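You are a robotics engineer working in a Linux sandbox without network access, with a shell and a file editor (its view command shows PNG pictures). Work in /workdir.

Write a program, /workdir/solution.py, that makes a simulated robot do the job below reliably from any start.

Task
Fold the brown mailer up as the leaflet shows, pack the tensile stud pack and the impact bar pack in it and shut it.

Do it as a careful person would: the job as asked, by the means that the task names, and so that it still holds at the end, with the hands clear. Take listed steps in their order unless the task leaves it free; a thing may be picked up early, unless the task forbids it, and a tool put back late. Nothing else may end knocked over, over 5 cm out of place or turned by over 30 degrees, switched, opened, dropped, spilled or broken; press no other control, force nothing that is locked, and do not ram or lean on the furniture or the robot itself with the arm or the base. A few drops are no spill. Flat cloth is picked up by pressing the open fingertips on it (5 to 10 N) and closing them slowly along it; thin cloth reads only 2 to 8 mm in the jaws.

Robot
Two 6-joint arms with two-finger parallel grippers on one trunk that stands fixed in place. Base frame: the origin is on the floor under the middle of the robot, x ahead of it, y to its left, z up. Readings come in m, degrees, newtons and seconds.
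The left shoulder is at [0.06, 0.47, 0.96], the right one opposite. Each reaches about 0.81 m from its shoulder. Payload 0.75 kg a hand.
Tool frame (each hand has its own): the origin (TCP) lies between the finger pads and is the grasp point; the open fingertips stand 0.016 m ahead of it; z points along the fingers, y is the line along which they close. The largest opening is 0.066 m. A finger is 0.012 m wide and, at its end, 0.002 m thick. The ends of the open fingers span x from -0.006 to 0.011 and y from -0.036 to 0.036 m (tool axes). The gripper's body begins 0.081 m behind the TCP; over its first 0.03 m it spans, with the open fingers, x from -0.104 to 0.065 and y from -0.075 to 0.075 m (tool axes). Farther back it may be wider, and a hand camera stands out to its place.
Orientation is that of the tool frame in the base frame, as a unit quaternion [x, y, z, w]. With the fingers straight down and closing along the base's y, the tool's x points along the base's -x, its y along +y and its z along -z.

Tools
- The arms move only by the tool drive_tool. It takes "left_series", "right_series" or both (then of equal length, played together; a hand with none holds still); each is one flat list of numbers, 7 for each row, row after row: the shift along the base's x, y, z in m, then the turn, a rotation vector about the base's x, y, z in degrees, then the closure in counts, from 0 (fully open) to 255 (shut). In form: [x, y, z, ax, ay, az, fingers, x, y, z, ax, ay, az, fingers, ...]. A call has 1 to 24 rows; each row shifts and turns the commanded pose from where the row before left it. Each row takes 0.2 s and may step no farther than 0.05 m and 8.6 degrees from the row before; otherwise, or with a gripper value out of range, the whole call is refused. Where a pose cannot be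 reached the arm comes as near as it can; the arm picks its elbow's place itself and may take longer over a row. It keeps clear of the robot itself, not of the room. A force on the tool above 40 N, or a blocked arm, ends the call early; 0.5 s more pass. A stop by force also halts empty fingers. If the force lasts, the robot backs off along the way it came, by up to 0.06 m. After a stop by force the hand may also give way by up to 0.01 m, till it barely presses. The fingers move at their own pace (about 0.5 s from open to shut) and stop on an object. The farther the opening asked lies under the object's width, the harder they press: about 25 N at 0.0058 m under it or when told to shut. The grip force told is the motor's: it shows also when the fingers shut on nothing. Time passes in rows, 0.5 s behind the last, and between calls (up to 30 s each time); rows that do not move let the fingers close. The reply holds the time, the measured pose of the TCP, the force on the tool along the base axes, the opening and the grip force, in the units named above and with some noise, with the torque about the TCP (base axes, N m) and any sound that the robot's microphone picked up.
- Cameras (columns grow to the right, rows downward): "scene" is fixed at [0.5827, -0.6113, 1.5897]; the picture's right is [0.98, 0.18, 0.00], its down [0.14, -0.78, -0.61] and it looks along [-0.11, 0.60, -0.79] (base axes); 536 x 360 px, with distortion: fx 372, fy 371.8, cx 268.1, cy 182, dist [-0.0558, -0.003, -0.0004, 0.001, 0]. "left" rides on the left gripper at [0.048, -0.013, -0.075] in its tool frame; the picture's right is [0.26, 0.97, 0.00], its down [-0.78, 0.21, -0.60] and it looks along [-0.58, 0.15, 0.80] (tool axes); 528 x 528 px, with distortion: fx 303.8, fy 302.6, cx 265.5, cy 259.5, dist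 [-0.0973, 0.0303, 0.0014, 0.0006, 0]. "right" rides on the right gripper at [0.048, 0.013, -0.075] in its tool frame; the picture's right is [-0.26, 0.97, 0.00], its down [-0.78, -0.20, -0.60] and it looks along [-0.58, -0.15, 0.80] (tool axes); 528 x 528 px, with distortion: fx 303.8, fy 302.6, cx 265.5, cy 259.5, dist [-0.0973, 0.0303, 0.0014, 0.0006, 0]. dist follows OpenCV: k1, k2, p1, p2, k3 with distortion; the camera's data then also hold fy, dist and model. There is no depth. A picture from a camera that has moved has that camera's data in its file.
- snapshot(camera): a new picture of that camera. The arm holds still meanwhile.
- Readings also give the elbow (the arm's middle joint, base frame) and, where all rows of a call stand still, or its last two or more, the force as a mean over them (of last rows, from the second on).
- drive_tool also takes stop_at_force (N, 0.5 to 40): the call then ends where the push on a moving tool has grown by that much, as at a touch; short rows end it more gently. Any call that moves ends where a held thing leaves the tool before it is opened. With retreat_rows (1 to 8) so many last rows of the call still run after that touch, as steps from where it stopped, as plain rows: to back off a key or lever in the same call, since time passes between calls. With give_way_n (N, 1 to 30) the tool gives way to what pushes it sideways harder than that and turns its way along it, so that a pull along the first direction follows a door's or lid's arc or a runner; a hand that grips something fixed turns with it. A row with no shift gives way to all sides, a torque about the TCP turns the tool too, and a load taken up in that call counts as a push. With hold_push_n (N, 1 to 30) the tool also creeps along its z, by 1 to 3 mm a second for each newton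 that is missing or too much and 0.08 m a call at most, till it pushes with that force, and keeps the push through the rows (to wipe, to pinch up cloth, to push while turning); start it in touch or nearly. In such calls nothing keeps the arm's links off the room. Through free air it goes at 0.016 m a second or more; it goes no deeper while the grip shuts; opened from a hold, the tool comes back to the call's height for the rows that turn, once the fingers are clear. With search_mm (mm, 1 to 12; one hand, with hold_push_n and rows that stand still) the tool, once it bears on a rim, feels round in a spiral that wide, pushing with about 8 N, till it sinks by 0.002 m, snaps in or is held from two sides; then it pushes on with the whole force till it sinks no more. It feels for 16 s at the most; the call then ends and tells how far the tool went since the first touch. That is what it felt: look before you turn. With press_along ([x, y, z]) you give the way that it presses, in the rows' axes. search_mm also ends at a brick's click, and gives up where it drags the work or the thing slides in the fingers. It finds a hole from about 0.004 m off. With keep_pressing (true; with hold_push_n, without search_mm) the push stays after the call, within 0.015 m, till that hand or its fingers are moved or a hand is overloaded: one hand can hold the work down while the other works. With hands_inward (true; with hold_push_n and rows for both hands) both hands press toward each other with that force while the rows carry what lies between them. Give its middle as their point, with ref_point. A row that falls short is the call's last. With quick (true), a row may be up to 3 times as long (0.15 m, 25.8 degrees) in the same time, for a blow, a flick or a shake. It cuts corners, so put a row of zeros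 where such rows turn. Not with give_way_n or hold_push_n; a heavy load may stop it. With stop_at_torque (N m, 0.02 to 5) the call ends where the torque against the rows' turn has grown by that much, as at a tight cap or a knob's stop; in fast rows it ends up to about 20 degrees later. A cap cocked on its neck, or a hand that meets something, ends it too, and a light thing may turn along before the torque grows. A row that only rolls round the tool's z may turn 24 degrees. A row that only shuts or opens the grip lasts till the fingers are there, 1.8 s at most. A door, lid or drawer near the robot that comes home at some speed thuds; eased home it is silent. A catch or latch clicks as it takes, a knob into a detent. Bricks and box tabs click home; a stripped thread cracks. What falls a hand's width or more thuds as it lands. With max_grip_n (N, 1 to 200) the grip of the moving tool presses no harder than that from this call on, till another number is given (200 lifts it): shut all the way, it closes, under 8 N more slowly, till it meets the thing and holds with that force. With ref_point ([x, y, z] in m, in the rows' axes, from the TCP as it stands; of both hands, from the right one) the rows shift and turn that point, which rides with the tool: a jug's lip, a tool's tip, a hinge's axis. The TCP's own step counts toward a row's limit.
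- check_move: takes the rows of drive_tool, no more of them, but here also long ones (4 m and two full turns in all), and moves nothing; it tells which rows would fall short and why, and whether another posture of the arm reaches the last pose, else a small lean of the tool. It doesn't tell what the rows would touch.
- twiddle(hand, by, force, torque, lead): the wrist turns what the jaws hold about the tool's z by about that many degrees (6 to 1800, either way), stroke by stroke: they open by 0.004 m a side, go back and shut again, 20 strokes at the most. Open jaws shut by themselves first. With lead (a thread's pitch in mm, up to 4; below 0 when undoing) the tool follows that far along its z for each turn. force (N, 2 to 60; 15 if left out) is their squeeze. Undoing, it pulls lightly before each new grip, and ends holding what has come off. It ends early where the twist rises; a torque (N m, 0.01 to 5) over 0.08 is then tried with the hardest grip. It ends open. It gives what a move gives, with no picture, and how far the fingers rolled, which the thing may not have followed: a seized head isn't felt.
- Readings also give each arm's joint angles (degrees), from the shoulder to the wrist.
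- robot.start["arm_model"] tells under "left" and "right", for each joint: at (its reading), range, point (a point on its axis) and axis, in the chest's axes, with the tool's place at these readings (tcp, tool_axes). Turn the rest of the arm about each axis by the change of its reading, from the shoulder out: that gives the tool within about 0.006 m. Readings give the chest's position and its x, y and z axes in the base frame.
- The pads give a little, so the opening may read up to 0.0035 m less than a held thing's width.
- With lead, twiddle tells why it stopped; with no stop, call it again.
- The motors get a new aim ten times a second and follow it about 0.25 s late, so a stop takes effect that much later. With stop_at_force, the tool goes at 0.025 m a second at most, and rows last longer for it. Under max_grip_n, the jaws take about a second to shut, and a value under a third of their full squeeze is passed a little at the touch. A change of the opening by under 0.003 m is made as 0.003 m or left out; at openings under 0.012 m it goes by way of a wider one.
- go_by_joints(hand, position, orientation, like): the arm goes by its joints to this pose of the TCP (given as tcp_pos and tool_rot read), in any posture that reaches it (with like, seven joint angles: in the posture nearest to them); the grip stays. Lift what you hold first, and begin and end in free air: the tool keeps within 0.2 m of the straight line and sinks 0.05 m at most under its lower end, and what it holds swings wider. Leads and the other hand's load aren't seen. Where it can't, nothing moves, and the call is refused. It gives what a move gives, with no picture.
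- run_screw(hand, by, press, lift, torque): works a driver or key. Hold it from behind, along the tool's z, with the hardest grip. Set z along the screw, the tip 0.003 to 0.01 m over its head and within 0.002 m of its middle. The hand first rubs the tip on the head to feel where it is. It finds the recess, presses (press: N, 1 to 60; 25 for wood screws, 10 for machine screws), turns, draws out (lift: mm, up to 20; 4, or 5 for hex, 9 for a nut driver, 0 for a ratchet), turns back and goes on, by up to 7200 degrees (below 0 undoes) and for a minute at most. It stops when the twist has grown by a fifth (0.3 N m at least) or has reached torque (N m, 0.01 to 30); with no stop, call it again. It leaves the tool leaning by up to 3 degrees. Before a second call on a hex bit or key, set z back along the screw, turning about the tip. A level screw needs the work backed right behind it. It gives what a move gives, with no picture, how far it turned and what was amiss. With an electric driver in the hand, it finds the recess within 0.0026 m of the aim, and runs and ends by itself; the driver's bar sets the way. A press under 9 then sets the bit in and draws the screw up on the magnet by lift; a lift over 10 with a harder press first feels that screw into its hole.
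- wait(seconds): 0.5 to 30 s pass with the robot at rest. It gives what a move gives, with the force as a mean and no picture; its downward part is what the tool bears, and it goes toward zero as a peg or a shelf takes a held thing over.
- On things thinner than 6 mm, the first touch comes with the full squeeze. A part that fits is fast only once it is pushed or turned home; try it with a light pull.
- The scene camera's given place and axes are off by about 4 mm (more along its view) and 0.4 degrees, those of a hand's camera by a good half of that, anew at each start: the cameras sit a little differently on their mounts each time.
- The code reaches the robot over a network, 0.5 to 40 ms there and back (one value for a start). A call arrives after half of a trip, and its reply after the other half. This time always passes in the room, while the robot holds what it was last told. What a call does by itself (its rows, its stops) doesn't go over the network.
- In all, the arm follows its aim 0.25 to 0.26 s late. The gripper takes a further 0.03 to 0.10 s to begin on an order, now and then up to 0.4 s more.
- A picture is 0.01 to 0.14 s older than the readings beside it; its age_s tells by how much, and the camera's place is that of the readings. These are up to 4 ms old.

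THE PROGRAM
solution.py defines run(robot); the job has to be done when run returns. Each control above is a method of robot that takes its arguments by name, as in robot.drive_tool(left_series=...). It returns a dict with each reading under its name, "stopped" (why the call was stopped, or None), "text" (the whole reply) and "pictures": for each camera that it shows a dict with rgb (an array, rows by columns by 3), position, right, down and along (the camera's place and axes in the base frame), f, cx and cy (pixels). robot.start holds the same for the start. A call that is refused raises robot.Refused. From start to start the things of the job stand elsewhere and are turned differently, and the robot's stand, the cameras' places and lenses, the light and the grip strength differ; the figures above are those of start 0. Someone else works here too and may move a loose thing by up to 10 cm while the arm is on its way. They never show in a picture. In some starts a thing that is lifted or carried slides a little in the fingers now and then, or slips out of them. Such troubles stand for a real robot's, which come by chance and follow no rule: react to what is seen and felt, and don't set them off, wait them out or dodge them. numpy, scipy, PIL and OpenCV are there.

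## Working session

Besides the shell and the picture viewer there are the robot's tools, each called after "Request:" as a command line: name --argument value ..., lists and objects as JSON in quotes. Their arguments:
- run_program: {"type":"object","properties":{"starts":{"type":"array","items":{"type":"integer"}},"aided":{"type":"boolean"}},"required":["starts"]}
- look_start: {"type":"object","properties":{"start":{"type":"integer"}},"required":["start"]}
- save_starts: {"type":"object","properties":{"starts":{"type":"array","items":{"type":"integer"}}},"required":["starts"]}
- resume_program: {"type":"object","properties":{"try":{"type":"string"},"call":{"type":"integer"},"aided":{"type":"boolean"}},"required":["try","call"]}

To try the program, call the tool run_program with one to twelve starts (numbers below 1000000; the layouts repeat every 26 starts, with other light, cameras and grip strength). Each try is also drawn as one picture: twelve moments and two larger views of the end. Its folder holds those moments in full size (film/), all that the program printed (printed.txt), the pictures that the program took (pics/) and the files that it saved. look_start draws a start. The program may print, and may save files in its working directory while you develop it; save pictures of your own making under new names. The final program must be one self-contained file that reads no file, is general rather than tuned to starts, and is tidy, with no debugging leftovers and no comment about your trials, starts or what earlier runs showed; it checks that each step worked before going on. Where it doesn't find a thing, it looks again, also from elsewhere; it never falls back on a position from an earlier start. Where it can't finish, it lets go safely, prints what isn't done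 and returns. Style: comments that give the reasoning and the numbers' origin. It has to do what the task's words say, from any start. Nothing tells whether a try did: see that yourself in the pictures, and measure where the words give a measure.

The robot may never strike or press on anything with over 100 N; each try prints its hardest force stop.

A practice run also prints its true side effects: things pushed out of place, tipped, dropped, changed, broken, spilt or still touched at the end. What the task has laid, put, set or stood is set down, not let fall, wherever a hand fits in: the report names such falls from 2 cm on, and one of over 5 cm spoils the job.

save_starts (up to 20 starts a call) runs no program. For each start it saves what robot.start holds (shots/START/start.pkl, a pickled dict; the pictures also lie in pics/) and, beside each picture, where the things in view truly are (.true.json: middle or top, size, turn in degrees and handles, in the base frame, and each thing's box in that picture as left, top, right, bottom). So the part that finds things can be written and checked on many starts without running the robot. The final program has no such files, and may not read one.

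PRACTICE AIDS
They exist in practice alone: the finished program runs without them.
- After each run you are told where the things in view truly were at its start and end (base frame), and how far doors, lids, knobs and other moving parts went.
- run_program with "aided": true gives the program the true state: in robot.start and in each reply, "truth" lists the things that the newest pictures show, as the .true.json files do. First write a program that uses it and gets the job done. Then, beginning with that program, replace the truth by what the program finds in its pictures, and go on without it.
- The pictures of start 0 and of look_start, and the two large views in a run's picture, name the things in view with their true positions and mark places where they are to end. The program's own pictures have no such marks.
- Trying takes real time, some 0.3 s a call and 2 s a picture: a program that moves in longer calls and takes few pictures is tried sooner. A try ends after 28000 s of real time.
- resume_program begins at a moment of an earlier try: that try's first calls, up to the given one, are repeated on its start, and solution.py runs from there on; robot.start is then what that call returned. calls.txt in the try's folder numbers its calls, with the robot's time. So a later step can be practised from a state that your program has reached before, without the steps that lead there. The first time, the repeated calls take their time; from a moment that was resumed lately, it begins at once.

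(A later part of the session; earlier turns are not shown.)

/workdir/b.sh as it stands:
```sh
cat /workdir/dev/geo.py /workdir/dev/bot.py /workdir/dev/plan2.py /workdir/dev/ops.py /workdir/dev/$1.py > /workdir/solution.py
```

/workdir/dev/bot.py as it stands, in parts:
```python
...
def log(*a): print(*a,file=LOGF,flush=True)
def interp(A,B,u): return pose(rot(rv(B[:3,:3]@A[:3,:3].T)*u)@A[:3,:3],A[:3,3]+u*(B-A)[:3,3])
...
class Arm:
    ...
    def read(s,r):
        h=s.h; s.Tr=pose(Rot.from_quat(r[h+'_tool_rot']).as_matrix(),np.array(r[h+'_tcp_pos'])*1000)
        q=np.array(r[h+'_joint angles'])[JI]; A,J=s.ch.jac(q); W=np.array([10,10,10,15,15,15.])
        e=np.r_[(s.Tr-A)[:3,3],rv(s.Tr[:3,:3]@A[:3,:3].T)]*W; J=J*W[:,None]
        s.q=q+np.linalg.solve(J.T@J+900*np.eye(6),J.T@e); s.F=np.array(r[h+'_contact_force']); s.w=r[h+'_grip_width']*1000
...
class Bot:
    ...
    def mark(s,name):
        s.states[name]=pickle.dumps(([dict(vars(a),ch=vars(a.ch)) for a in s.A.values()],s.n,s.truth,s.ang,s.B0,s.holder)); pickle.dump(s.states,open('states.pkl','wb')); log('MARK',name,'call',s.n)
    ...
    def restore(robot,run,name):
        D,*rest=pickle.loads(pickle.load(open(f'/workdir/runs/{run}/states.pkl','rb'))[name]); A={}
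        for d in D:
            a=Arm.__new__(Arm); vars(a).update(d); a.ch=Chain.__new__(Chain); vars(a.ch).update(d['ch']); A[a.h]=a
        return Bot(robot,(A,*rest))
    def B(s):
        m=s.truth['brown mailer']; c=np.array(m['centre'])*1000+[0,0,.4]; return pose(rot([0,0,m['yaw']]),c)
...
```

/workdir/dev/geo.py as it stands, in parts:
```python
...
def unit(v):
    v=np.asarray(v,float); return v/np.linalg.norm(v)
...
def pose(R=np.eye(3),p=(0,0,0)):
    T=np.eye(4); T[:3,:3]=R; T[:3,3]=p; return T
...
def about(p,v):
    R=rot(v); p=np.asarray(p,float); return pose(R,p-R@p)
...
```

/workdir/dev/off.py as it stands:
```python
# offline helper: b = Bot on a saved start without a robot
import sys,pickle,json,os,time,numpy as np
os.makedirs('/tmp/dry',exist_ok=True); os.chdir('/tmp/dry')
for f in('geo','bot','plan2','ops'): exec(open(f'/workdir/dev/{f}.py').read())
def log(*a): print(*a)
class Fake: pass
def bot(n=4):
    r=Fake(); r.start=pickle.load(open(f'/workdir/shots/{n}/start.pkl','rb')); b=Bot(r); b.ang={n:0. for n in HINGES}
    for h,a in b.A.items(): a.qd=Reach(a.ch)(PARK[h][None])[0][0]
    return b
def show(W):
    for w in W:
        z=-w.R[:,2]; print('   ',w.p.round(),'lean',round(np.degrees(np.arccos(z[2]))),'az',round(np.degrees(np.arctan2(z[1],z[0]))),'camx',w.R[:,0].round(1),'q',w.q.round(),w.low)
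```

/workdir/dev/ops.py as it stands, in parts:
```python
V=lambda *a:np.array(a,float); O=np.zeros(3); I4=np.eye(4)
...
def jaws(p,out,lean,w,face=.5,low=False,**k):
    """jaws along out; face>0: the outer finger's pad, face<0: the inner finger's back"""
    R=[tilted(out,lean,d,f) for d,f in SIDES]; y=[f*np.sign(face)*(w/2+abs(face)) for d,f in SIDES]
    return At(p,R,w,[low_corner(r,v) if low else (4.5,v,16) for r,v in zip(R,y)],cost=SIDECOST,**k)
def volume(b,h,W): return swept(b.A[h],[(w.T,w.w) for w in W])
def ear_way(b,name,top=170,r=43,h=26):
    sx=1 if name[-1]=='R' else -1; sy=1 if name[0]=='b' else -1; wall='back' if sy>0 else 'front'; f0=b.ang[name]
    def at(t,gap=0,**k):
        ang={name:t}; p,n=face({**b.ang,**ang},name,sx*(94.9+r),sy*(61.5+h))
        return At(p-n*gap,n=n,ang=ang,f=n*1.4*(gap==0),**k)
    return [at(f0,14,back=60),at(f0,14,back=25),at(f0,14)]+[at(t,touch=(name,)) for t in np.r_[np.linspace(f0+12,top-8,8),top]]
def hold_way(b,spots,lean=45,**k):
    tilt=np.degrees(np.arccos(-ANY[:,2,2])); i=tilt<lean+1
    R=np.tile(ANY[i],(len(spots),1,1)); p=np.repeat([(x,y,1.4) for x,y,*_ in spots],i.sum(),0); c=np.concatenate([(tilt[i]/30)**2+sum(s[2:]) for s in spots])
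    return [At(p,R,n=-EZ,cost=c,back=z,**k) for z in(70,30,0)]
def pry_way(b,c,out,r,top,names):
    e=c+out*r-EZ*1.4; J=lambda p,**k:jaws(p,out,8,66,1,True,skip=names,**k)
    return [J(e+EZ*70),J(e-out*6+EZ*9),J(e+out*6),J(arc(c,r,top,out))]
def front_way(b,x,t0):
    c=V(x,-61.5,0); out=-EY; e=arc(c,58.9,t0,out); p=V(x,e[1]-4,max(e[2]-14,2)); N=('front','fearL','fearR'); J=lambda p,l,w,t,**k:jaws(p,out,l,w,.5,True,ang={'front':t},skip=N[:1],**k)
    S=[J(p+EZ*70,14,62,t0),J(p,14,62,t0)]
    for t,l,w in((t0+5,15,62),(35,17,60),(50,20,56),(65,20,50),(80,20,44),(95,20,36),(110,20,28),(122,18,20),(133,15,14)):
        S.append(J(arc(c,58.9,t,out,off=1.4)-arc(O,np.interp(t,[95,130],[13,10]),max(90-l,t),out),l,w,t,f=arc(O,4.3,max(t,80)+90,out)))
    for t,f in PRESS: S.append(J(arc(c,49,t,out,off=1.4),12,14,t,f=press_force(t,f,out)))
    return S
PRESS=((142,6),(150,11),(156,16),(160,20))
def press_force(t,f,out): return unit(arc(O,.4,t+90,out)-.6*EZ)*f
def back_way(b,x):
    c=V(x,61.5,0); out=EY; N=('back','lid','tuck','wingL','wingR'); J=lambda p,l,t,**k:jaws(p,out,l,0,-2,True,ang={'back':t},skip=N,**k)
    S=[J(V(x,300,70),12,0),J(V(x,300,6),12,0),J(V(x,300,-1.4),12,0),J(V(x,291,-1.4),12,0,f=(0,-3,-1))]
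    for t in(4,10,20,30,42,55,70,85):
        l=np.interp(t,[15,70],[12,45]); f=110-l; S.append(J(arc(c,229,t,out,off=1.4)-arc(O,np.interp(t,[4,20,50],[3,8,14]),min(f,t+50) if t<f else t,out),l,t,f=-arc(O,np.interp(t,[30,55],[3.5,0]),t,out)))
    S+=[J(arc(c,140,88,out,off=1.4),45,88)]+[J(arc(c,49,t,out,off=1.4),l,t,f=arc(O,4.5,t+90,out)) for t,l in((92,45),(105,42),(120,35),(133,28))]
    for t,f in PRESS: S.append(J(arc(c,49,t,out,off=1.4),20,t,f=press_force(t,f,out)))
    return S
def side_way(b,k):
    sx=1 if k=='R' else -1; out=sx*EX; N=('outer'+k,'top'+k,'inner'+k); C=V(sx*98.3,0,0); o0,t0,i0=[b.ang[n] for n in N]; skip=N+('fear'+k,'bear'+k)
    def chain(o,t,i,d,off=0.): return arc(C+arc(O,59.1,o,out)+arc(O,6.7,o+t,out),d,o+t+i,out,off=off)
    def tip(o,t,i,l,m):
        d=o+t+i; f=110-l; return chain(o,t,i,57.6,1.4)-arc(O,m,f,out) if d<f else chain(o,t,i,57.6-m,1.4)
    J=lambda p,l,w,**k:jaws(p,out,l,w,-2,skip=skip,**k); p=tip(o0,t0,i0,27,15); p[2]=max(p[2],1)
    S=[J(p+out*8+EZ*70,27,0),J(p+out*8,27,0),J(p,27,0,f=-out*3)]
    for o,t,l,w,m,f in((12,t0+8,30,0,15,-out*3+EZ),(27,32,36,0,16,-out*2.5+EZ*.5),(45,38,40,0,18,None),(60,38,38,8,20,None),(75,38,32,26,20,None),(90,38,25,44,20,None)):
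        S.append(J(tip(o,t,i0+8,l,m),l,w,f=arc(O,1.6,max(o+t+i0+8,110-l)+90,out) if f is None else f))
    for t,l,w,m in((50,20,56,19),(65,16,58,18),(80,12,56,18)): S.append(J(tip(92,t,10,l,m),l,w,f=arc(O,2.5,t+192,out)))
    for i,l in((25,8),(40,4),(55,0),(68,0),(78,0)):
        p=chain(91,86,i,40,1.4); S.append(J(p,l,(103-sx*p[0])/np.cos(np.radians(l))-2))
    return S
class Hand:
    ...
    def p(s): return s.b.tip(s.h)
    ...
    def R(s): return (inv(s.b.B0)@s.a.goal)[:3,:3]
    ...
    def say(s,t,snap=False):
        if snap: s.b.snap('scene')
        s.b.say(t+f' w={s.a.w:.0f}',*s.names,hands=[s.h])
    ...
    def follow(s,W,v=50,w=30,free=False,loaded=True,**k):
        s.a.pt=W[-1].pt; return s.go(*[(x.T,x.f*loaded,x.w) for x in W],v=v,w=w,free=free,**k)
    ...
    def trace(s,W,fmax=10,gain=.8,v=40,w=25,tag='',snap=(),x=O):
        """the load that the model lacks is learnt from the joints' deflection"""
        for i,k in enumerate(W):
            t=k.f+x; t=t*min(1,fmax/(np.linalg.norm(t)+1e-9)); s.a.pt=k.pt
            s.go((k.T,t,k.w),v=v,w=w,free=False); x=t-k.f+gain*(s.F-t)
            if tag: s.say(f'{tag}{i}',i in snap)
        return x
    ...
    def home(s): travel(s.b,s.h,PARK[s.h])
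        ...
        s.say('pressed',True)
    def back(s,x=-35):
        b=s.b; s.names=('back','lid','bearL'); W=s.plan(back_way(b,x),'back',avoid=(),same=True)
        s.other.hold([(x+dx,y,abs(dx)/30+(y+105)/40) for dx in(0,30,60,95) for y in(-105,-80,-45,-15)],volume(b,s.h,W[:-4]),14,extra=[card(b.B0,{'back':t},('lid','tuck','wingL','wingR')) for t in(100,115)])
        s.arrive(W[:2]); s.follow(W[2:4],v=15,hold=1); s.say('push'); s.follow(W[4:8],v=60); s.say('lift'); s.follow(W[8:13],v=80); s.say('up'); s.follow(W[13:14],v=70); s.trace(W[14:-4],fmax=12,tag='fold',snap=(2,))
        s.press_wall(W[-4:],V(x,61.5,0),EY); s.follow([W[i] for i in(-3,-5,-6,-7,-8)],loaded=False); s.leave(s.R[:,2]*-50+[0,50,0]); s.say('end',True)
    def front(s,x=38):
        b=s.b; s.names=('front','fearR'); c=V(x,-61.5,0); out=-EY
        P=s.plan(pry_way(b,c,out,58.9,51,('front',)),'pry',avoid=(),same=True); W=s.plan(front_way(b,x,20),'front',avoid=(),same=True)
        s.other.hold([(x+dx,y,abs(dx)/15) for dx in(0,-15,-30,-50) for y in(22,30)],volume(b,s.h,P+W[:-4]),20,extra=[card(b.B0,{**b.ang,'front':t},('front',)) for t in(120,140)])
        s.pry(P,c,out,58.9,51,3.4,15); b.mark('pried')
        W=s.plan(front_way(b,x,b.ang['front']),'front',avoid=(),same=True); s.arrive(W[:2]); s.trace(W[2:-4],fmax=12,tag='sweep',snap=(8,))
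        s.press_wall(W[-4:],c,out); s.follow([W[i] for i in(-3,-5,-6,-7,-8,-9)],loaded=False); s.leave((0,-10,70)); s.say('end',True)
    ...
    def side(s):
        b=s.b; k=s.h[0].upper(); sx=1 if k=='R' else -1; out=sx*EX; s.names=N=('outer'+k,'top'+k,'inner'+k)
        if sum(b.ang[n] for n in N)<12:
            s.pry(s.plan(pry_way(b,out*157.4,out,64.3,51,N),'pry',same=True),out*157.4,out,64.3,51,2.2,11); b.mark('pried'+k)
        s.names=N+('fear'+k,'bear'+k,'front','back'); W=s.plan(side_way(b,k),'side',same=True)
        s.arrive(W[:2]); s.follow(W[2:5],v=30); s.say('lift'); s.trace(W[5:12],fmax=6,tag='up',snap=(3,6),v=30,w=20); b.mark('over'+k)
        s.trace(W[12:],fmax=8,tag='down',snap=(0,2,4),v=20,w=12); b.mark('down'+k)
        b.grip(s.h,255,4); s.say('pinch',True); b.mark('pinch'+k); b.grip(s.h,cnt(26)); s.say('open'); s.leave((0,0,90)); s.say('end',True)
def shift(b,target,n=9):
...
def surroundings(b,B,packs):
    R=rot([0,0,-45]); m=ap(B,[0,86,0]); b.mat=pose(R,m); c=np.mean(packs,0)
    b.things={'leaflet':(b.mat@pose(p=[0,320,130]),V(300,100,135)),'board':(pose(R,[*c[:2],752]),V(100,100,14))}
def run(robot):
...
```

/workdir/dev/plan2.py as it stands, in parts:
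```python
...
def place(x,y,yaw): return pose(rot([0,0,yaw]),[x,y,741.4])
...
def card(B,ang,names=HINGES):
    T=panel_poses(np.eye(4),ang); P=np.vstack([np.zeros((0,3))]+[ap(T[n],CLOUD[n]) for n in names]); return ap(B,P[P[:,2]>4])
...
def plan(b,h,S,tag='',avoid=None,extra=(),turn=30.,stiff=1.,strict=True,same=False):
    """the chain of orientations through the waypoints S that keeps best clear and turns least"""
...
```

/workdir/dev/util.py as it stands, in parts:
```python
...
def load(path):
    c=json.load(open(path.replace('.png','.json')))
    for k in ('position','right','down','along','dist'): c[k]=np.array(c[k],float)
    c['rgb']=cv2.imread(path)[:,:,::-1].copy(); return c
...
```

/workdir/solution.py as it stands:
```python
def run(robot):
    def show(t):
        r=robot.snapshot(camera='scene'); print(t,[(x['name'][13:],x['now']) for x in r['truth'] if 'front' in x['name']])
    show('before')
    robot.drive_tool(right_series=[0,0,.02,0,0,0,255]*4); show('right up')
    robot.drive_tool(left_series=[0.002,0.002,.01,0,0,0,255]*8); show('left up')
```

View /workdir/view/b.png

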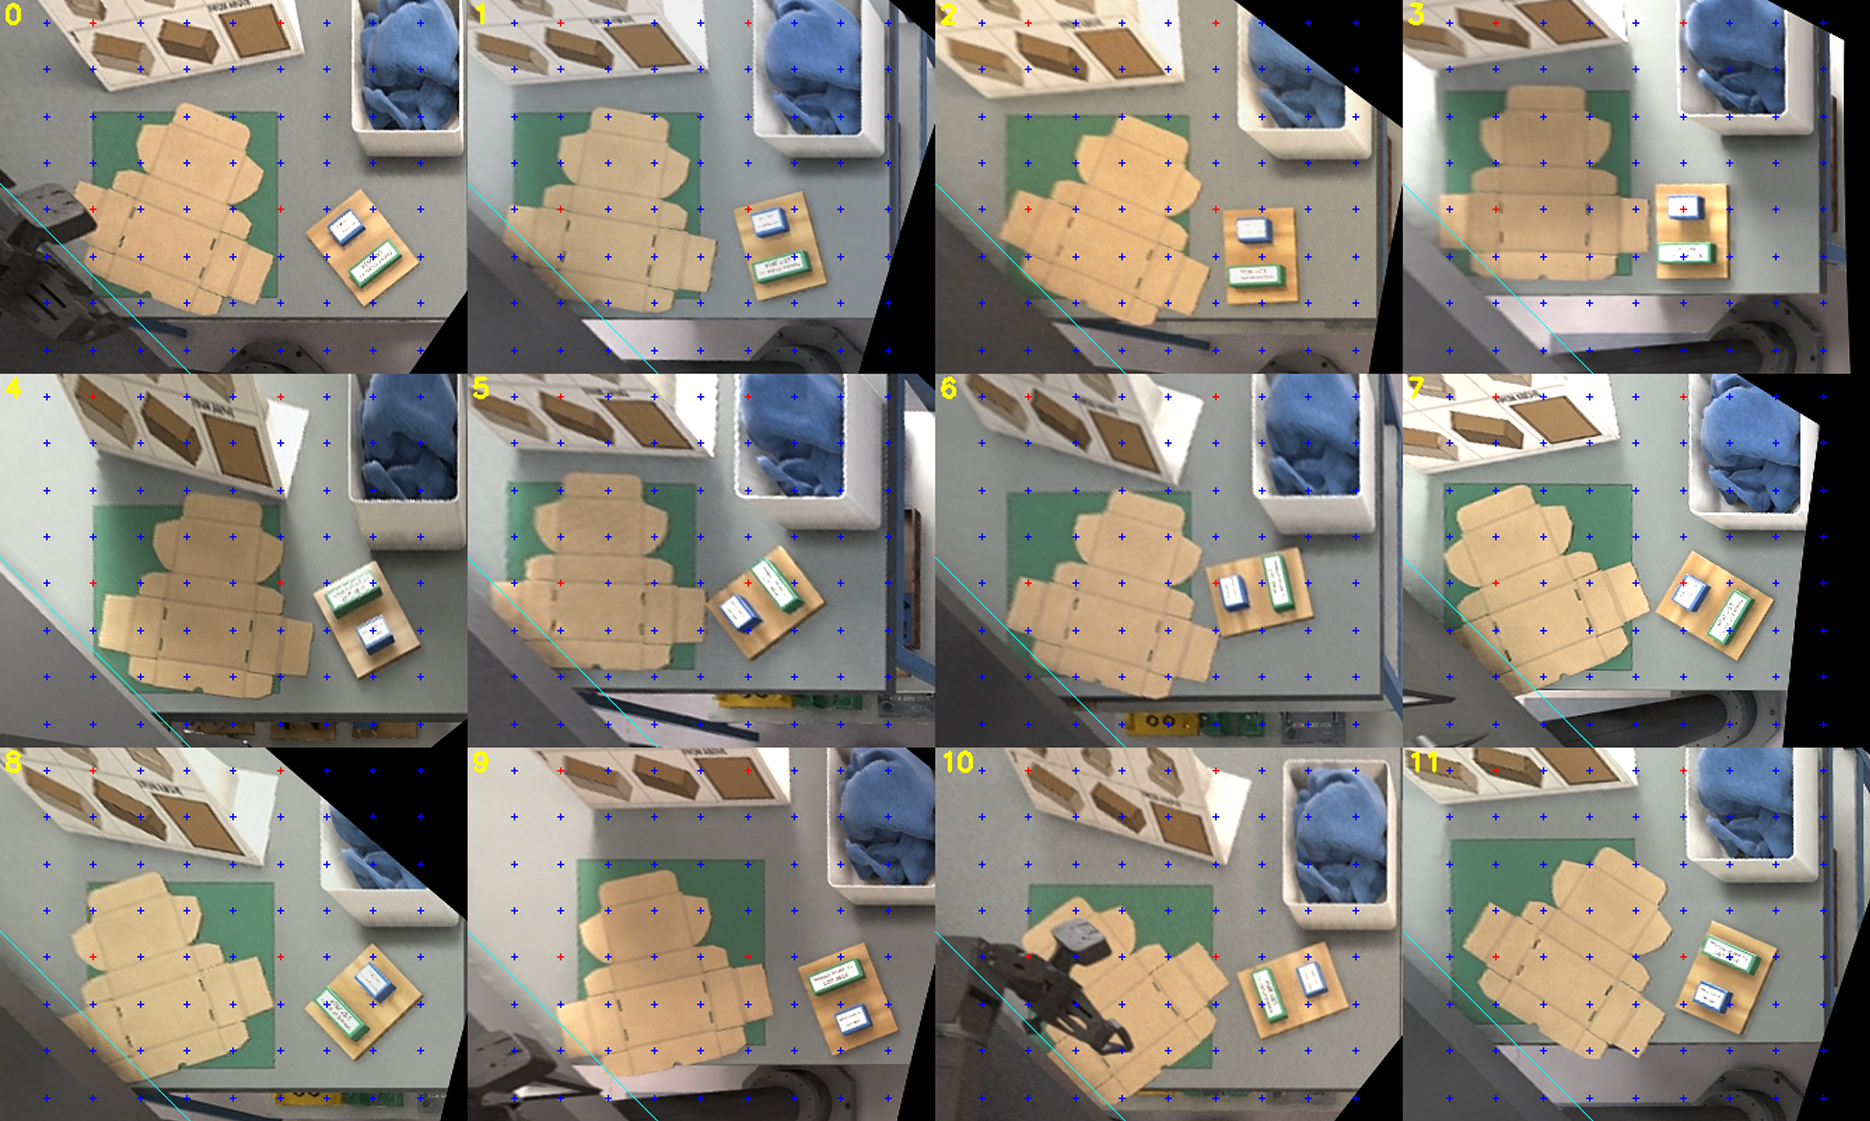

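```bash
cd /workdir && python3 - <<'E'
import json,glob
d=json.load(open('/workdir/shots/4/pics/000_scene.true.json')); print(d.keys())
for t in d['things'][:4]: print(t)
E
```

```text
dict_keys(['time_s', 'things'])
{'name': 'brown mailer', 'centre': [0.371, 0.027, 0.741], 'size': [0.196, 0.123, 0.003], 'yaw': -53.0, 'tilt': 0, 'foot_top_z': [0.74, 0.743], 'box': [215, 187, 293, 237]}
{'name': 'tensile stud pack', 'centre': [0.647, -0.148, 0.756], 'size': [0.11, 0.042, 0.017], 'yaw': -17.0, 'tilt': 0, 'foot_top_z': [0.748, 0.765], 'box': [344, 230, 389, 251]}
{'name': 'brown mailer inside', 'top': [0.375, 0.029, 0.743], 'size': [0.152, 0.096], 'yaw': -53.0}
{'name': 'impact bar pack', 'centre': [0.62, -0.24, 0.756], 'size': [0.062, 0.048, 0.017], 'yaw': -17.0, 'tilt': 0, 'foot_top_z': [0.748, 0.765], 'box': [352, 256, 379, 278]}
```

```bash
cd /workdir && cat >> dev/off.py <<'E'
def truth(n):
    T={t['name']:t for t in json.load(open(f'/workdir/shots/{n}/pics/000_scene.true.json'))['things']}; m=T['brown mailer']
    return place(m['centre'][0]*1000,m['centre'][1]*1000,m['yaw']),[np.array(T[k]['centre'])*1000 for k in('tensile stud pack','impact bar pack')],T
def cost(b,h,S,**k): plan(b,h,S,'',avoid=(),strict=False,**k); return round(b.last)
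E
cat > /tmp/t.py <<'E'
exec(open('/workdir/dev/off.py').read())
b=bot()
for n in range(26):
    b.B0,P,_=truth(n); surroundings(b,b.B0,P); o=[]
    for h,x in(('left',-60),('left',-35),('left',0),('right',0),('right',35),('right',60)):
        c=cost(b,h,back_way(b,x),same=True); o.append((c,h[0],x,b.low))
    print(n,b.B0[:2,3].round(),round(rv(b.B0[:3,:3])[2]),[c[0] for c in o],min(o,key=lambda c:c[0])[3])
b.things={}
for yaw in(-90,-80,-70):
  for x,y in((345,90),(365,90),(385,90),(365,50),(385,50),(365,130)):
    b.B0=place(x,y,yaw); b.ang={n:0 for n in HINGES}; b.ang.update(back=88,lid=-20,bearL=-35,bearR=-35); c=V(38,-61.5,0)
    o=[cost(b,'right',pry_way(b,c,-EY,58.9,51,('front',)),same=True),cost(b,'right',front_way(b,38,20),same=True)]; b.ang.update(front=88,fearL=-35,fearR=-35)
    for n in('bearR','fearR','bearL','fearL'): o.append(cost(b,'right' if n[-1]=='R' else 'left',ear_way(b,n))); b.ang[n]=90
    for h,k,sx in(('right','R',1),('left','L',-1)):
        b.ang['top'+k]=18; o+=[cost(b,h,pry_way(b,sx*EX*157.4,sx*EX,64.3,51,('inner'+k,'top'+k)),same=True),cost(b,h,side_way(b,k),same=True)]; b.ang.update({n+k:90 for n in('outer','top','inner')})
    print(x,y,yaw,o)
E
time python3 /tmp/t.py
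```

```text
0 [348. 115.] -66 [2950, 2800, 2558, 19335, 17558, 16729] {'reach': 12, 'limit': 2, 'things': -89}
1 [301. 149.] -55 [2587, 2554, 2474, 23558, 21976, 21318] {'things': -89}
2 [339. 100.] -67 [2927, 2773, 2524, 17329, 15492, 14381] {'reach': 12, 'limit': 2, 'things': -88}
3 [346. 182.] -46 [2583, 2584, 2624, 35338, 34080, 33896] {'plate': 13, 'table': 0, 'things': -92}
4 [371.  27.] -53 [2899, 2831, 2742, 20184, 19569, 19446] {'reach': 16, 'limit': 4, 'things': -97}
5 [304. 164.] -47 [2632, 2611, 2623, 29027, 27808, 27404] {'limit': 4, 'things': -93}
6 [348.  91.] -61 [2920, 2782, 2609, 19807, 18342, 18017] {'reach': 7, 'limit': 2, 'things': -91}
7 [298. 138.] -23 [1500, 1499, 1770, 34330, 33656, 33338] {'limit': 3, 'wrist': 1, 'plate': 6, 'things': -46}
8 [317.  75.] -27 [1629, 1769, 1951, 27489, 26897, 26641] {'wrist': 0, 'things': -56}
9 [370.  32.] -33 [1741, 1941, 2103, 26113, 25527, 25261] {'limit': 3, 'wrist': 3, 'plate': 12, 'things': -61}
10 [340.  20.] -8 [542, 579, 737, 15906, 16948, 17460] {'wrist': 4, 'things': -9}
11 [355. 146.] -78 [4368, 4133, 4336, 16091, 13743, 12459] {'reach': 0, 'limit': -7, 'things': -124, 'body': 7}
12 [276.  62.] -38 [2374, 2429, 2304, 21020, 20878, 21057] {'limit': 6, 'wrist': 3, 'things': -85}
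13 [283.  95.] -68 [2565, 2405, 2171, 12402, 10827, 9924] {'reach': 11, 'limit': 4, 'things': -76}
14 [352.  89.] -40 [2118, 2159, 2299, 28278, 28173, 28441] {'limit': 6, 'plate': 2, 'table': 0, 'things': -77}
15 [338.  52.] -27 [1532, 1730, 2006, 25469, 25056, 24922] {'limit': 4, 'wrist': 5, 'things': -44}
16 [270. 146.] -34 [2090, 2154, 2104, 30016, 29786, 30061] {'plate': 13, 'things': -79}
17 [334. 153.] -71 [2812, 2647, 2434, 18626, 16317, 15213] {'reach': 11, 'limit': 1, 'things': -86}
18 [246. 156.] -45 [2576, 2607, 2608, 24994, 23745, 23362] {'things': -92}
19 [299.  62.] -43 [2504, 2413, 2435, 20999, 20640, 20681] {'limit': 0, 'things': -88, 'body': 7}
20 [328. 115.] -16 [1085, 931, 1439, 29433, 29631, 29599] {'limit': -6, 'wrist': 5, 'plate': 9, 'things': -6, 'body': 7}
21 [369. 101.] -62 [3043, 2898, 2690, 21681, 20078, 19458] {'reach': 8, 'limit': 0, 'things': -94}
22 [355.  45.] -29 [1663, 1793, 2097, 25876, 25434, 25279] {'limit': 6, 'wrist': 5, 'things': -59}
23 [328.  38.] -22 [1430, 1535, 1764, 22080, 22046, 22104] {'things': -47}
24 [301. 231.] -28 [1669, 1600, 1731, 46626, 46911, 47543] {'plate': 6, 'things': -55}
25 [380. 102.] -56 [2963, 2871, 2735, 25353, 24131, 23917] {'reach': 11, 'limit': 3, 'things': -96}
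345 90 -90 [242, 366, 49, 21, 35, 28, 0, 392, 2, 56]
365 90 -90 [115, 134, 53, 20, 33, 29, 0, 305, 2, 50]
385 90 -90 [2, 6, 156, 18, 36, 28, 0, 289, 3, 44]
365 50 -90 [115, 133, 56, 20, 35, 26, 0, 263, 0, 57]
385 50 -90 [1, 4, 154, 20, 46, 25, 0, 267, 0, 51]
365 130 -90 [117, 142, 160, 22, 40, 33, 0, 307, 5, 48]
345 90 -80 [28, 226, 158, 20, 165, 29, 0, 53, 2, 264]
365 90 -80 [5, 14, 158, 18, 46, 24, 0, 43, 1, 246]
385 90 -80 [0, 2, 160, 17, 174, 28, 0, 34, 0, 263]
365 50 -80 [5, 14, 157, 19, 56, 23, 0, 38, 1, 342]
385 50 -80 [0, 0, 157, 18, 55, 24, 0, 31, 0, 341]
365 130 -80 [5, 16, 164, 19, 54, 29, 0, 45, 2, 226]
345 90 -70 [5, 20, 155, 17, 204, 35, 0, 17, 2, 505]
365 90 -70 [0, 2, 155, 17, 191, 29, 0, 15, 2, 493]
385 90 -70 [0, 1, 154, 20, 175, 28, 0, 14, 2, 357]
365 50 -70 [0, 2, 152, 15, 177, 24, 1, 14, 2, 494]
385 50 -70 [0, 0, 152, 17, 167, 22, 1, 13, 1, 350]
365 130 -70 [0, 7, 160, 22, 190, 29, 0, 16, 2, 479]
real	0m40.572s
user	1m8.905s
sys	0m1.731s
```

```bash
cd /workdir && sed -i "s/b.things={'leaflet':(b.mat@pose(p=\[0,320,130\]),V(300,100,135)),/b.things={'leaflet':(b.mat@pose(rot([-23,0,0]),[0,220,0])@pose(p=[0,50,148]),V(300,50,150)),/" dev/ops.py && cat > /tmp/t.py <<'E'
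exec(open('/workdir/dev/off.py').read())
b=bot()
for n in range(26):
    b.B0,P,_=truth(n); surroundings(b,b.B0,P); o=[]
    for h,x in(('left',-60),('left',-35),('left',0),('left',50)):
        c=cost(b,h,back_way(b,x),same=True); o.append((c,h[0],x,b.low))
    print(n,b.B0[:2,3].round(),round(rv(b.B0[:3,:3])[2]),[c[0] for c in o],min(o,key=lambda c:c[0])[3])
b.things={}
b.B0=place(375,90,-85); b.ang={n:0 for n in HINGES}; b.ang.update(back=88,lid=-20,bearL=-35,bearR=-35); b.ang.update(front=88,fearL=-35,fearR=-35)
show(plan(b,'right',ear_way(b,'bearR'),'e',avoid=(),strict=False)); b.ang.update(bearR=90,fearR=90,bearL=90,fearL=90,topR=18)
show(plan(b,'right',side_way(b,'R'),'e',avoid=(),strict=False,same=True))
E
time python3 /tmp/t.py
```

```text
0 [348. 115.] -66 [1410, 1247, 1181, 1154] {'limit': 0, 'things': -49}
1 [301. 149.] -55 [1202, 1150, 1089, 939] {'reach': 17, 'limit': 6, 'things': -45}
2 [339. 100.] -67 [1299, 1234, 1166, 1137] {'limit': 0, 'things': -47}
3 [346. 182.] -46 [1185, 1179, 1171, 1164] {'things': -55}
4 [371.  27.] -53 [1318, 1259, 1240, 1235] {'limit': 3, 'things': -57}
5 [304. 164.] -47 [1197, 1185, 1168, 1145] {'things': -54}
6 [348.  91.] -61 [1307, 1237, 1183, 1136] {'limit': 2, 'things': -49}
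7 [298. 138.] -23 [393, 463, 620, 948] {'limit': 4, 'plate': 13, 'things': -14}
8 [317.  75.] -27 [537, 596, 867, 1118] {'things': -24}
9 [370.  32.] -33 [827, 877, 958, 1166] {'wrist': 9, 'things': -34}
10 [340.  20.] -8 [1, 3, 34, 555] {}
11 [355. 146.] -78 [2130, 2114, 2620, 3188] {'reach': 0, 'limit': -7, 'things': -69, 'body': 7}
12 [276.  62.] -38 [1054, 1082, 1132, 1204] {'plate': 13, 'things': -47}
13 [283.  95.] -68 [1136, 1058, 879, 752] {'reach': 1, 'limit': -1, 'things': -25}
14 [352.  89.] -40 [1080, 1106, 1143, 1201] {'things': -49}
15 [338.  52.] -27 [534, 585, 858, 1114] {'things': -24}
16 [270. 146.] -34 [873, 918, 976, 1178] {'plate': 13, 'things': -40}
17 [334. 153.] -71 [1249, 1182, 1103, 1066] {'limit': 0, 'things': -41}
18 [246. 156.] -45 [1177, 1173, 1173, 1173] {'things': -56}
19 [299.  62.] -43 [1141, 1152, 1169, 1192] {'things': -54}
20 [328. 115.] -16 [19, 248, 430, 835] {'things': 2}
21 [369. 101.] -62 [1469, 1302, 1251, 1330] {'reach': 8, 'limit': 0, 'things': -56}
22 [355.  45.] -29 [568, 809, 886, 1132] {'wrist': 6, 'things': -25}
23 [328.  38.] -22 [366, 433, 690, 1043] {'things': -11}
24 [301. 231.] -28 [555, 573, 839, 974] {'things': -27}
25 [380. 102.] -56 [1389, 1278, 1244, 1212] {'reach': 17, 'limit': 1, 'things': -55}
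plan e right 158 {'limit': 4, 'finger': -3, 'body': 7}
    [166. 113.  60.] lean 54 az 11 camx [ 0.6 -0.3 -0.7] q [ 26.  57.  62.  60.  66. -83.] {}
    [139. 107.  39.] lean 54 az 11 camx [ 0.6 -0.3 -0.7] q [ 29.  60.  59.  61.  64. -82.] {'limit': 7, 'finger': 5}
    [119. 103.  25.] lean 54 az 11 camx [ 0.6 -0.3 -0.7] q [ 31.  63.  56.  62.  62. -81.] {'limit': 4, 'finger': -3, 'body': 15}
    [132.  84.  25.] lean 54 az 0 camx [ 0.6 -0.3 -0.8] q [  32.   53.   78.   74.   49. -101.] {}
    [138.  64.  26.] lean 54 az -11 camx [ 0.6 -0.2 -0.8] q [  35.   46.   93.   92.   38. -123.] {}
    [134.  44.  27.] lean 54 az -11 camx [ 0.6 -0.2 -0.8] q [  36.   44.   98.   96.   37. -127.] {}
    [123.  29.  27.] lean 45 az -13 camx [ 0.7 -0.2 -0.7] q [  41.   41.   96.   80.   28. -108.] {}
    [106.  20.  27.] lean 36 az -15 camx [ 0.8 -0.2 -0.6] q [ 46.  41.  91.  50.  25. -76.] {'body': 10}
    [86. 20. 27.] lean 27 az -40 camx [ 0.9 -0.2 -0.4] q [ 54.  43.  83.   1.  27. -26.] {'body': 14}
    [68. 28. 27.] lean 27 az -60 camx [ 0.9 -0.2 -0.3] q [ 59.  48.  74. -18.  35.  -8.] {}
    [56. 44. 27.] lean 27 az -80 camx [ 1.  -0.2 -0.2] q [ 61.  56.  57. -25.  50.  -6.] {'body': 10}
    [53. 50. 26.] lean 27 az -80 camx [ 1.  -0.2 -0.2] q [ 61.  57.  55. -25.  51.  -7.] {'body': 7}
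plan e right 167 {'wrist': 0, 'body': 14}
    [225.   0.  74.] lean 32 az -36 camx [-0.1 -1.  -0.3] q [ 40.  21. 116.  41.  16.   2.] {'wrist': 6}
    [225.   0.   4.] lean 32 az -36 camx [-0.1 -1.  -0.3] q [ 40.  32. 117.  84.  10. -42.] {'wrist': 0}
    [217.   0.   4.] lean 32 az -36 camx [-0.1 -1.  -0.3] q [ 41.  32. 115.  81.  10. -38.] {'wrist': 0}
    [200.   0.  42.] lean 35 az -33 camx [-0.2 -1.  -0.3] q [ 42.  28. 115.  67.  12. -21.] {'wrist': 2}
    [174.   0.  70.] lean 40 az -29 camx [-0.2 -1.  -0.2] q [ 43.  26. 113.  77.  15. -28.] {'wrist': 5}
    [142.   0.  88.] lean 43 az -27 camx [-0.2 -1.  -0.2] q [ 45.  26. 110.  80.  16. -26.] {'wrist': 6}
    [118.   0.  94.] lean 41 az -28 camx [-0.2 -1.  -0.2] q [ 48.  27. 105.  60.  15.  -6.] {'wrist': 5}
    [93.  0. 96.] lean 36 az -32 camx [-0.2 -1.  -0.3] q [51. 30. 99. 24. 17. 30.] {'wrist': 7}
    [68.  0. 92.] lean 30 az -38 camx [-0.1 -1.  -0.3] q [55. 33. 91.  3. 26. 51.] {}
    [58.  0. 83.] lean 27 az -44 camx [-0.1 -1.  -0.3] q [56. 36. 86. -4. 31. 57.] {}
    [52.  0. 72.] lean 24 az -50 camx [-0.1 -1.  -0.3] q [58. 39. 81. -8. 36. 61.] {}
    [50.  0. 60.] lean 22 az -57 camx [-0.1 -1.  -0.3] q [ 59.  42.  77. -11.  41.  63.] {}
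    [53.  0. 46.] lean 20 az -67 camx [-0.  -1.  -0.3] q [ 60.  45.  73. -14.  46.  64.] {}
    [58.  0. 36.] lean 18 az -78 camx [-0.  -1.  -0.3] q [ 60.  47.  70. -16.  50.  65.] {}
    [65.  0. 29.] lean 18 az -90 camx [ 0.  -1.  -0.3] q [ 61.  50.  66. -18.  55.  65.] {}
    [72.  0. 24.] lean 18 az -90 camx [ 0.  -1.  -0.3] q [ 61.  50.  68. -18.  54.  65.] {'body': 14}
    [79.  0. 21.] lean 18 az -90 camx [ 0.  -1.  -0.3] q [ 61.  49.  69. -19.  53.  66.] {'body': 14}
real	0m6.378s
user	0m6.911s
sys	0m0.100s
```

```bash
cd /workdir && python3 - <<'E'
s=open('dev/ops.py').read()
a=s.index('def back_way'); z=s.index('def side_way')
s=s[:a]+'''BACK_EDGES=[((-112,224.8),-19.6),((-50,292.6),0),((0,292.6),0),((50,292.6),0)]
def back_way(b,edge):
    (u,v),a=edge; out=hor(90-a); x=np.clip(u,-40,40); c=V(x,61.5,0); N=('back','lid','tuck','wingL','wingR'); e=V(u,v,0); r=v-61.5; lift=300/r
    J=lambda p,l,t,o=out,**k:jaws(p,o,l,0,-2,True,ang={'back':t},skip=N,**k)
    S=[J(e+out*8+EZ*70,12,0),J(e+out*8+EZ*6,12,0),J(e+out*8-EZ*1.4,12,0),J(e-out*1.5-EZ*1.4,12,0,f=-out*3*lift-EZ)]
    for t in(4,10,20,30,42,55,70,85):
        X=about(c,EX*t); l=np.interp(t,[30,70,85],[12,22,35]); f=110-l; o=unit(out+(EY-out)*np.interp(t,[42,85],[0,1]))
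        S.append(J(ap(X,e-out*2-EZ*1.4)-arc(O,np.interp(t,[4,20,50],[3,8,14]),min(f,t+50) if t<f else t,EY),l,t,o,f=X[:3,:3]@(-out*3.2*lift*np.interp(t,[30,55],[1,0])+EZ*lift*np.interp(t,[10,55],[0,.8]))))
    S+=[J(arc(c+EX*(u-x)*.4,r*.6,90,EY,off=1.4),45,90,EY)]+[J(arc(c,49,t,EY,off=1.4),l,t,EY,f=arc(O,4.5,t+90,EY)) for t,l in((92,45),(105,42),(120,35),(133,28))]
    for t,f in PRESS: S.append(J(arc(c,49,t,EY,off=1.4),20,t,EY,f=press_force(t,f,EY)))
    return S
'''+s[z:]
s=s.replace("pose(rot([-23,0,0]),[0,220,0])","pose(rot([-25,0,0]),[0,235,0])")
s=s.replace("return [at(f0,14,back=60),at(f0,14,back=25),at(f0,14)]","g=14+.3*max(-f0,0); return [at(f0,g,back=60),at(f0,g,back=25),at(f0,g)]")
open('dev/ops.py','w').write(s)
E
cat > /tmp/t.py <<'E'
exec(open('/workdir/dev/off.py').read())
b=bot()
for n in range(26):
    b.B0,P,_=truth(n); surroundings(b,b.B0,P); o=[]
    for e in BACK_EDGES:
        c=cost(b,'left',back_way(b,e),same=True); o.append((c,b.low))
    print(n,b.B0[:2,3].round(),round(rv(b.B0[:3,:3])[2]),[c[0] for c in o],min(o,key=lambda c:c[0])[1])
b.B0,P,_=truth(11); surroundings(b,b.B0,P); show(plan(b,'left',back_way(b,BACK_EDGES[0]),'e',avoid=(),strict=False,same=True))
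E
time python3 /tmp/t.py
```

```text
0 [348. 115.] -66 [240, 943, 875, 876] {'things': -6}
1 [301. 149.] -55 [9, 859, 799, 560] {'things': 8}
2 [339. 100.] -67 [243, 936, 865, 865] {'things': -6}
3 [346. 182.] -46 [0, 858, 850, 846] {}
4 [371.  27.] -53 [5, 908, 905, 919] {'things': 14}
5 [304. 164.] -47 [0, 864, 848, 833] {}
6 [348.  91.] -61 [31, 907, 870, 851] {'things': 0}
7 [298. 138.] -23 [2, 58, 395, 590] {}
8 [317.  75.] -27 [1, 287, 532, 822] {}
9 [370.  32.] -33 [0, 515, 597, 858] {}
10 [340.  20.] -8 [6, 1, 5, 190] {}
11 [355. 146.] -78 [281, 1696, 2315, 2395] {'reach': 10, 'limit': 3, 'things': -8}
12 [276.  62.] -38 [0, 700, 827, 877] {}
13 [283.  95.] -68 [245, 810, 534, 405] {'things': -7}
14 [352.  89.] -40 [0, 798, 834, 874] {}
15 [338.  52.] -27 [0, 276, 523, 817] {}
16 [270. 146.] -34 [1, 534, 613, 867] {}
17 [334. 153.] -71 [249, 907, 726, 720] {'things': -8}
18 [246. 156.] -45 [0, 852, 851, 851] {}
19 [299.  62.] -43 [0, 834, 849, 865] {}
20 [328. 115.] -16 [2, 3, 78, 533] {}
21 [369. 101.] -62 [128, 965, 925, 1131] {'things': -2}
22 [355.  45.] -29 [0, 376, 537, 832] {}
23 [328.  38.] -22 [2, 23, 382, 675] {}
24 [301. 231.] -28 [0, 271, 483, 704] {}
25 [380. 102.] -56 [11, 923, 910, 905] {'things': 7}
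plan e left 281 {'reach': 10, 'limit': 3, 'things': -8}
    [-115.  232.   70.] lean 15 az 72 camx [-0.9 -0.3  0.2] q [ 17.  57.  42.   3.  95. -43.] {'reach': 10}
    [-115.  232.    6.] lean 15 az 72 camx [-0.9 -0.3  0.2] q [ 17.  63.  45.   3.  87. -43.] {'reach': 13, 'limit': 4, 'things': -4}
    [-115.  232.   -1.] lean 15 az 72 camx [-0.9 -0.3  0.2] q [ 17.  64.  44.   3.  87. -43.] {'reach': 13, 'limit': 3, 'things': -8}
    [-111.  223.   -1.] lean 15 az 72 camx [-0.9 -0.3  0.2] q [ 18.  62.  48.   3.  85. -43.] {'limit': 5, 'things': 1}
    [-111.  221.    7.] lean 15 az 72 camx [-0.9 -0.3  0.2] q [ 18.  60.  50.   3.  85. -42.] {'limit': 7, 'things': 7}
    [-111.  218.   22.] lean 15 az 72 camx [-0.9 -0.3  0.2] q [ 18.  58.  51.   3.  86. -42.] {'things': 15}
    [-111.  211.   46.] lean 15 az 72 camx [-0.9 -0.3  0.2] q [ 18.  54.  54.   3.  87. -42.] {}
    [-111.  200.   70.] lean 15 az 72 camx [-0.9 -0.3  0.2] q [ 19.  50.  57.   3.  87. -41.] {}
    [-111.  183.   95.] lean 17 az 78 camx [-0.9 -0.3  0.2] q [ 19.  46.  60.   6.  90. -42.] {}
    [-111.  156.  117.] lean 20 az 77 camx [-1.  -0.2  0.1] q [ 20.  42.  64.   6.  93. -46.] {}
    [-111.  118.  137.] lean 24 az 74 camx [-1.  -0.1  0.1] q [ 22.  37.  70.   7.  95. -51.] {}
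    [-111.   76.  147.] lean 36 az 75 camx [-1.   0.1  0.1] q [ 24.  38.  70.  12. 105. -58.] {}
    [-69.  63.  98.] lean 46 az 77 camx [-1.   0.1  0.1] q [ 26.  53.  58.  19. 111. -56.] {}
    [-40.  61.  49.] lean 46 az 77 camx [-1.   0.1  0.1] q [ 29.  62.  49.  21. 110. -54.] {'limit': 5}
    [-40.  50.  48.] lean 43 az 77 camx [-1.   0.1  0.1] q [ 30.  57.  57.  19. 104. -54.] {}
    [-40.  38.  43.] lean 36 az 75 camx [-1.   0.1  0.1] q [ 32.  51.  68.  16.  94. -52.] {}
    [-40.  29.  37.] lean 29 az 71 camx [-1.   0.1  0.1] q [ 35.  46.  76.  13.  85. -50.] {}
    [-40.  24.  31.] lean 22 az 65 camx [-1.   0.1  0.1] q [ 37.  42.  83.   9.  75. -46.] {}
    [-40.  20.  26.] lean 22 az 65 camx [-1.   0.1  0.1] q [ 38.  42.  84.   9.  74. -46.] {}
    [-40.  17.  21.] lean 22 az 65 camx [-1.   0.1  0.1] q [ 38.  42.  84.   9.  73. -46.] {}
    [-40.  16.  18.] lean 22 az 65 camx [-1.   0.1  0.1] q [ 38.  43.  85.   9.  73. -46.] {}
real	0m6.304s
user	0m6.361s
sys	0m0.066s
```

```bash
cd /workdir && python3 - <<'E'
s=open('dev/ops.py').read()
s=s.replace("jaws(p,o,l,0,-2,True,ang={'back':t},skip=N,**k)","jaws(p,o,l,0,-2,True,ang={'back':t},touch=N,**k)").replace("[0,235,0]","[0,247,0]")
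s=s.replace("def back(s,x=-35):","def back(s):").replace("W=s.plan(back_way(b,x),'back',avoid=(),same=True)","x=-30; W=s.plan(back_way(b,BACK_EDGES[0]),'back',avoid=())")
s=s.replace("W=s.plan(side_way(b,k),'side',same=True)","W=s.plan(side_way(b,k),'side')")
s=s.replace("'front',avoid=(),same=True)","'front',avoid=())")
s=s.replace("s.follow(W[8:13],v=80); s.say('up'); s.follow(W[13:14],v=70); s.trace(W[14:-4]","s.follow(W[8:12],v=80); s.say('up'); s.follow(W[12:14],v=70); s.trace(W[14:-4]")
open('dev/ops.py','w').write(s)
E
cat > /tmp/t.py <<'E'
exec(open('/workdir/dev/off.py').read())
b=bot()
for n in range(26):
    b.B0,P,_=truth(n); surroundings(b,b.B0,P); W=plan(b,'left',back_way(b,BACK_EDGES[0]),'',avoid=(),strict=False); c=(round(b.last),b.low); x=-30
    H=plan(b,'right',hold_way(b,[(x+dx,y,abs(dx)/30+(y+105)/40) for dx in(0,30,60,95) for y in(-105,-80,-45,-15)]),'',avoid=volume(b,'left',W[:-4]),extra=[card(b.B0,{'back':t},('lid','tuck','wingL','wingR')) for t in(100,115)],same=True,strict=False)
    print(n,c,round(b.last),b.low,H[-1].p.round())
b.things={}
for yaw in(-90,-85,-80):
  for x,y in((365,90),(380,90),(365,50),(380,50),(365,130)):
    b.B0=place(x,y,yaw); b.ang={n:0 for n in HINGES}; b.ang.update(back=88,lid=-20,bearL=-35,bearR=-35); c=V(38,-61.5,0)
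    o=[cost(b,'right',pry_way(b,c,-EY,58.9,51,('front',)),same=True),cost(b,'right',front_way(b,38,20))]; b.ang.update(front=88,fearL=-35,fearR=-35)
    for n in('bearR','fearR','bearL','fearL'): o.append(cost(b,'right' if n[-1]=='R' else 'left',ear_way(b,n))); b.ang[n]=90
    for h,k,sx in(('right','R',1),('left','L',-1)):
        b.ang['top'+k]=18; o+=[cost(b,h,pry_way(b,sx*EX*157.4,sx*EX,64.3,51,('inner'+k,'top'+k)),same=True),cost(b,h,side_way(b,k))]; b.ang.update({n+k:90 for n in('outer','top','inner')})
    print(x,y,yaw,o)
E
time python3 /tmp/t.py
```

```text
0 (31, {'things': 5, 'body': 7}) 8 {} [   0. -105.    3.]
1 (19, {'body': 7}) 14 {'plate': 13, 'body': 8} [   0. -105.    4.]
2 (32, {'things': 4, 'body': 7}) 12 {'body': 7} [ -30. -105.    4.]
3 (18, {'body': 7}) 4 {} [ -30. -105.    4.]
4 (18, {'body': 7}) 1 {} [ -30. -105.    3.]
5 (18, {'body': 7}) 8 {} [   0. -105.    4.]
6 (24, {'things': 11, 'body': 7}) 6 {} [   0. -105.    4.]
7 (20, {'body': 7}) 3 {} [ -30. -105.    4.]
8 (19, {'body': 7}) 1 {} [ -30. -105.    3.]
9 (18, {'body': 7}) 1 {} [ -30. -105.    2.]
10 (25, {'body': 7}) 0 {} [ -30. -105.    2.]
11 (40, {'things': 1, 'body': 7}) 12 {'body': 10} [ -30. -105.    5.]
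12 (18, {'body': 7}) 13 {'body': 8} [   0. -105.    4.]
13 (33, {'things': 4, 'body': 7}) 365 {'plate': 13, 'body': -16} [  0. -80.   4.]
14 (18, {'body': 7}) 1 {} [ -30. -105.    3.]
15 (19, {'body': 7}) 1 {} [ -30. -105.    3.]
16 (19, {'body': 7}) 8 {} [   0. -105.    3.]
17 (36, {'things': 3, 'body': 7}) 13 {'plate': 11, 'body': 11} [   0. -105.    3.]
18 (18, {'body': 7}) 19 {'plate': 11, 'body': 8} [  65. -105.    3.]
19 (18, {'body': 7}) 7 {} [   0. -105.    3.]
20 (20, {'body': 7}) 1 {} [ -30. -105.    2.]
21 (25, {'things': 9, 'body': 7}) 3 {} [ -30. -105.    4.]
22 (18, {'body': 7}) 1 {} [ -30. -105.    2.]
23 (20, {'body': 7}) 1 {} [ -30. -105.    3.]
24 (18, {'body': 7}) 7 {} [   0. -105.    4.]
25 (19, {'body': 7}) 1 {} [ -30. -105.    2.]
365 90 -90 [115, 135, 43, 15, 27, 23, 0, 15, 2, 23]
380 90 -90 [3, 11, 42, 16, 80, 20, 0, 14, 3, 22]
365 50 -90 [115, 134, 48, 15, 31, 18, 0, 15, 0, 20]
380 50 -90 [3, 9, 39, 15, 47, 17, 0, 15, 0, 18]
365 130 -90 [117, 139, 48, 18, 33, 24, 0, 15, 5, 28]
365 90 -85 [10, 117, 45, 15, 142, 18, 0, 14, 0, 24]
380 90 -85 [1, 6, 50, 16, 146, 22, 0, 14, 0, 23]
365 50 -85 [10, 94, 40, 14, 42, 16, 0, 15, 0, 21]
380 50 -85 [1, 6, 41, 15, 52, 20, 0, 14, 0, 20]
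365 130 -85 [10, 45, 58, 18, 33, 21, 0, 15, 5, 28]
365 90 -80 [5, 14, 57, 15, 50, 20, 0, 14, 1, 25]
380 90 -80 [0, 3, 66, 15, 165, 21, 0, 14, 1, 24]
365 50 -80 [5, 14, 46, 14, 47, 18, 0, 14, 1, 22]
380 50 -80 [0, 2, 49, 15, 56, 21, 0, 14, 0, 21]
365 130 -80 [5, 16, 170, 18, 49, 23, 0, 14, 2, 29]
real	1m2.398s
user	1m38.694s
sys	0m6.322s
```

```bash
cd /workdir && cat > dev/e30.py <<'E'
def main(robot):
    b=Bot.restore(robot,'018_start4','cal'); b.B0=b.B(); L,R=Hand(b,'left'),Hand(b,'right')
    surroundings(b,b.B0,[np.array(b.truth[k]['centre'])*1000 for k in('tensile stud pack','impact bar pack')])
    L.back(); b.mark('back'); L.home()
    shift(b,place(365,50,-80)); b.mark('moved'); R.front(); b.mark('front'); log(b.ang)
E
sh b.sh e30
```

```text
(no output)
```

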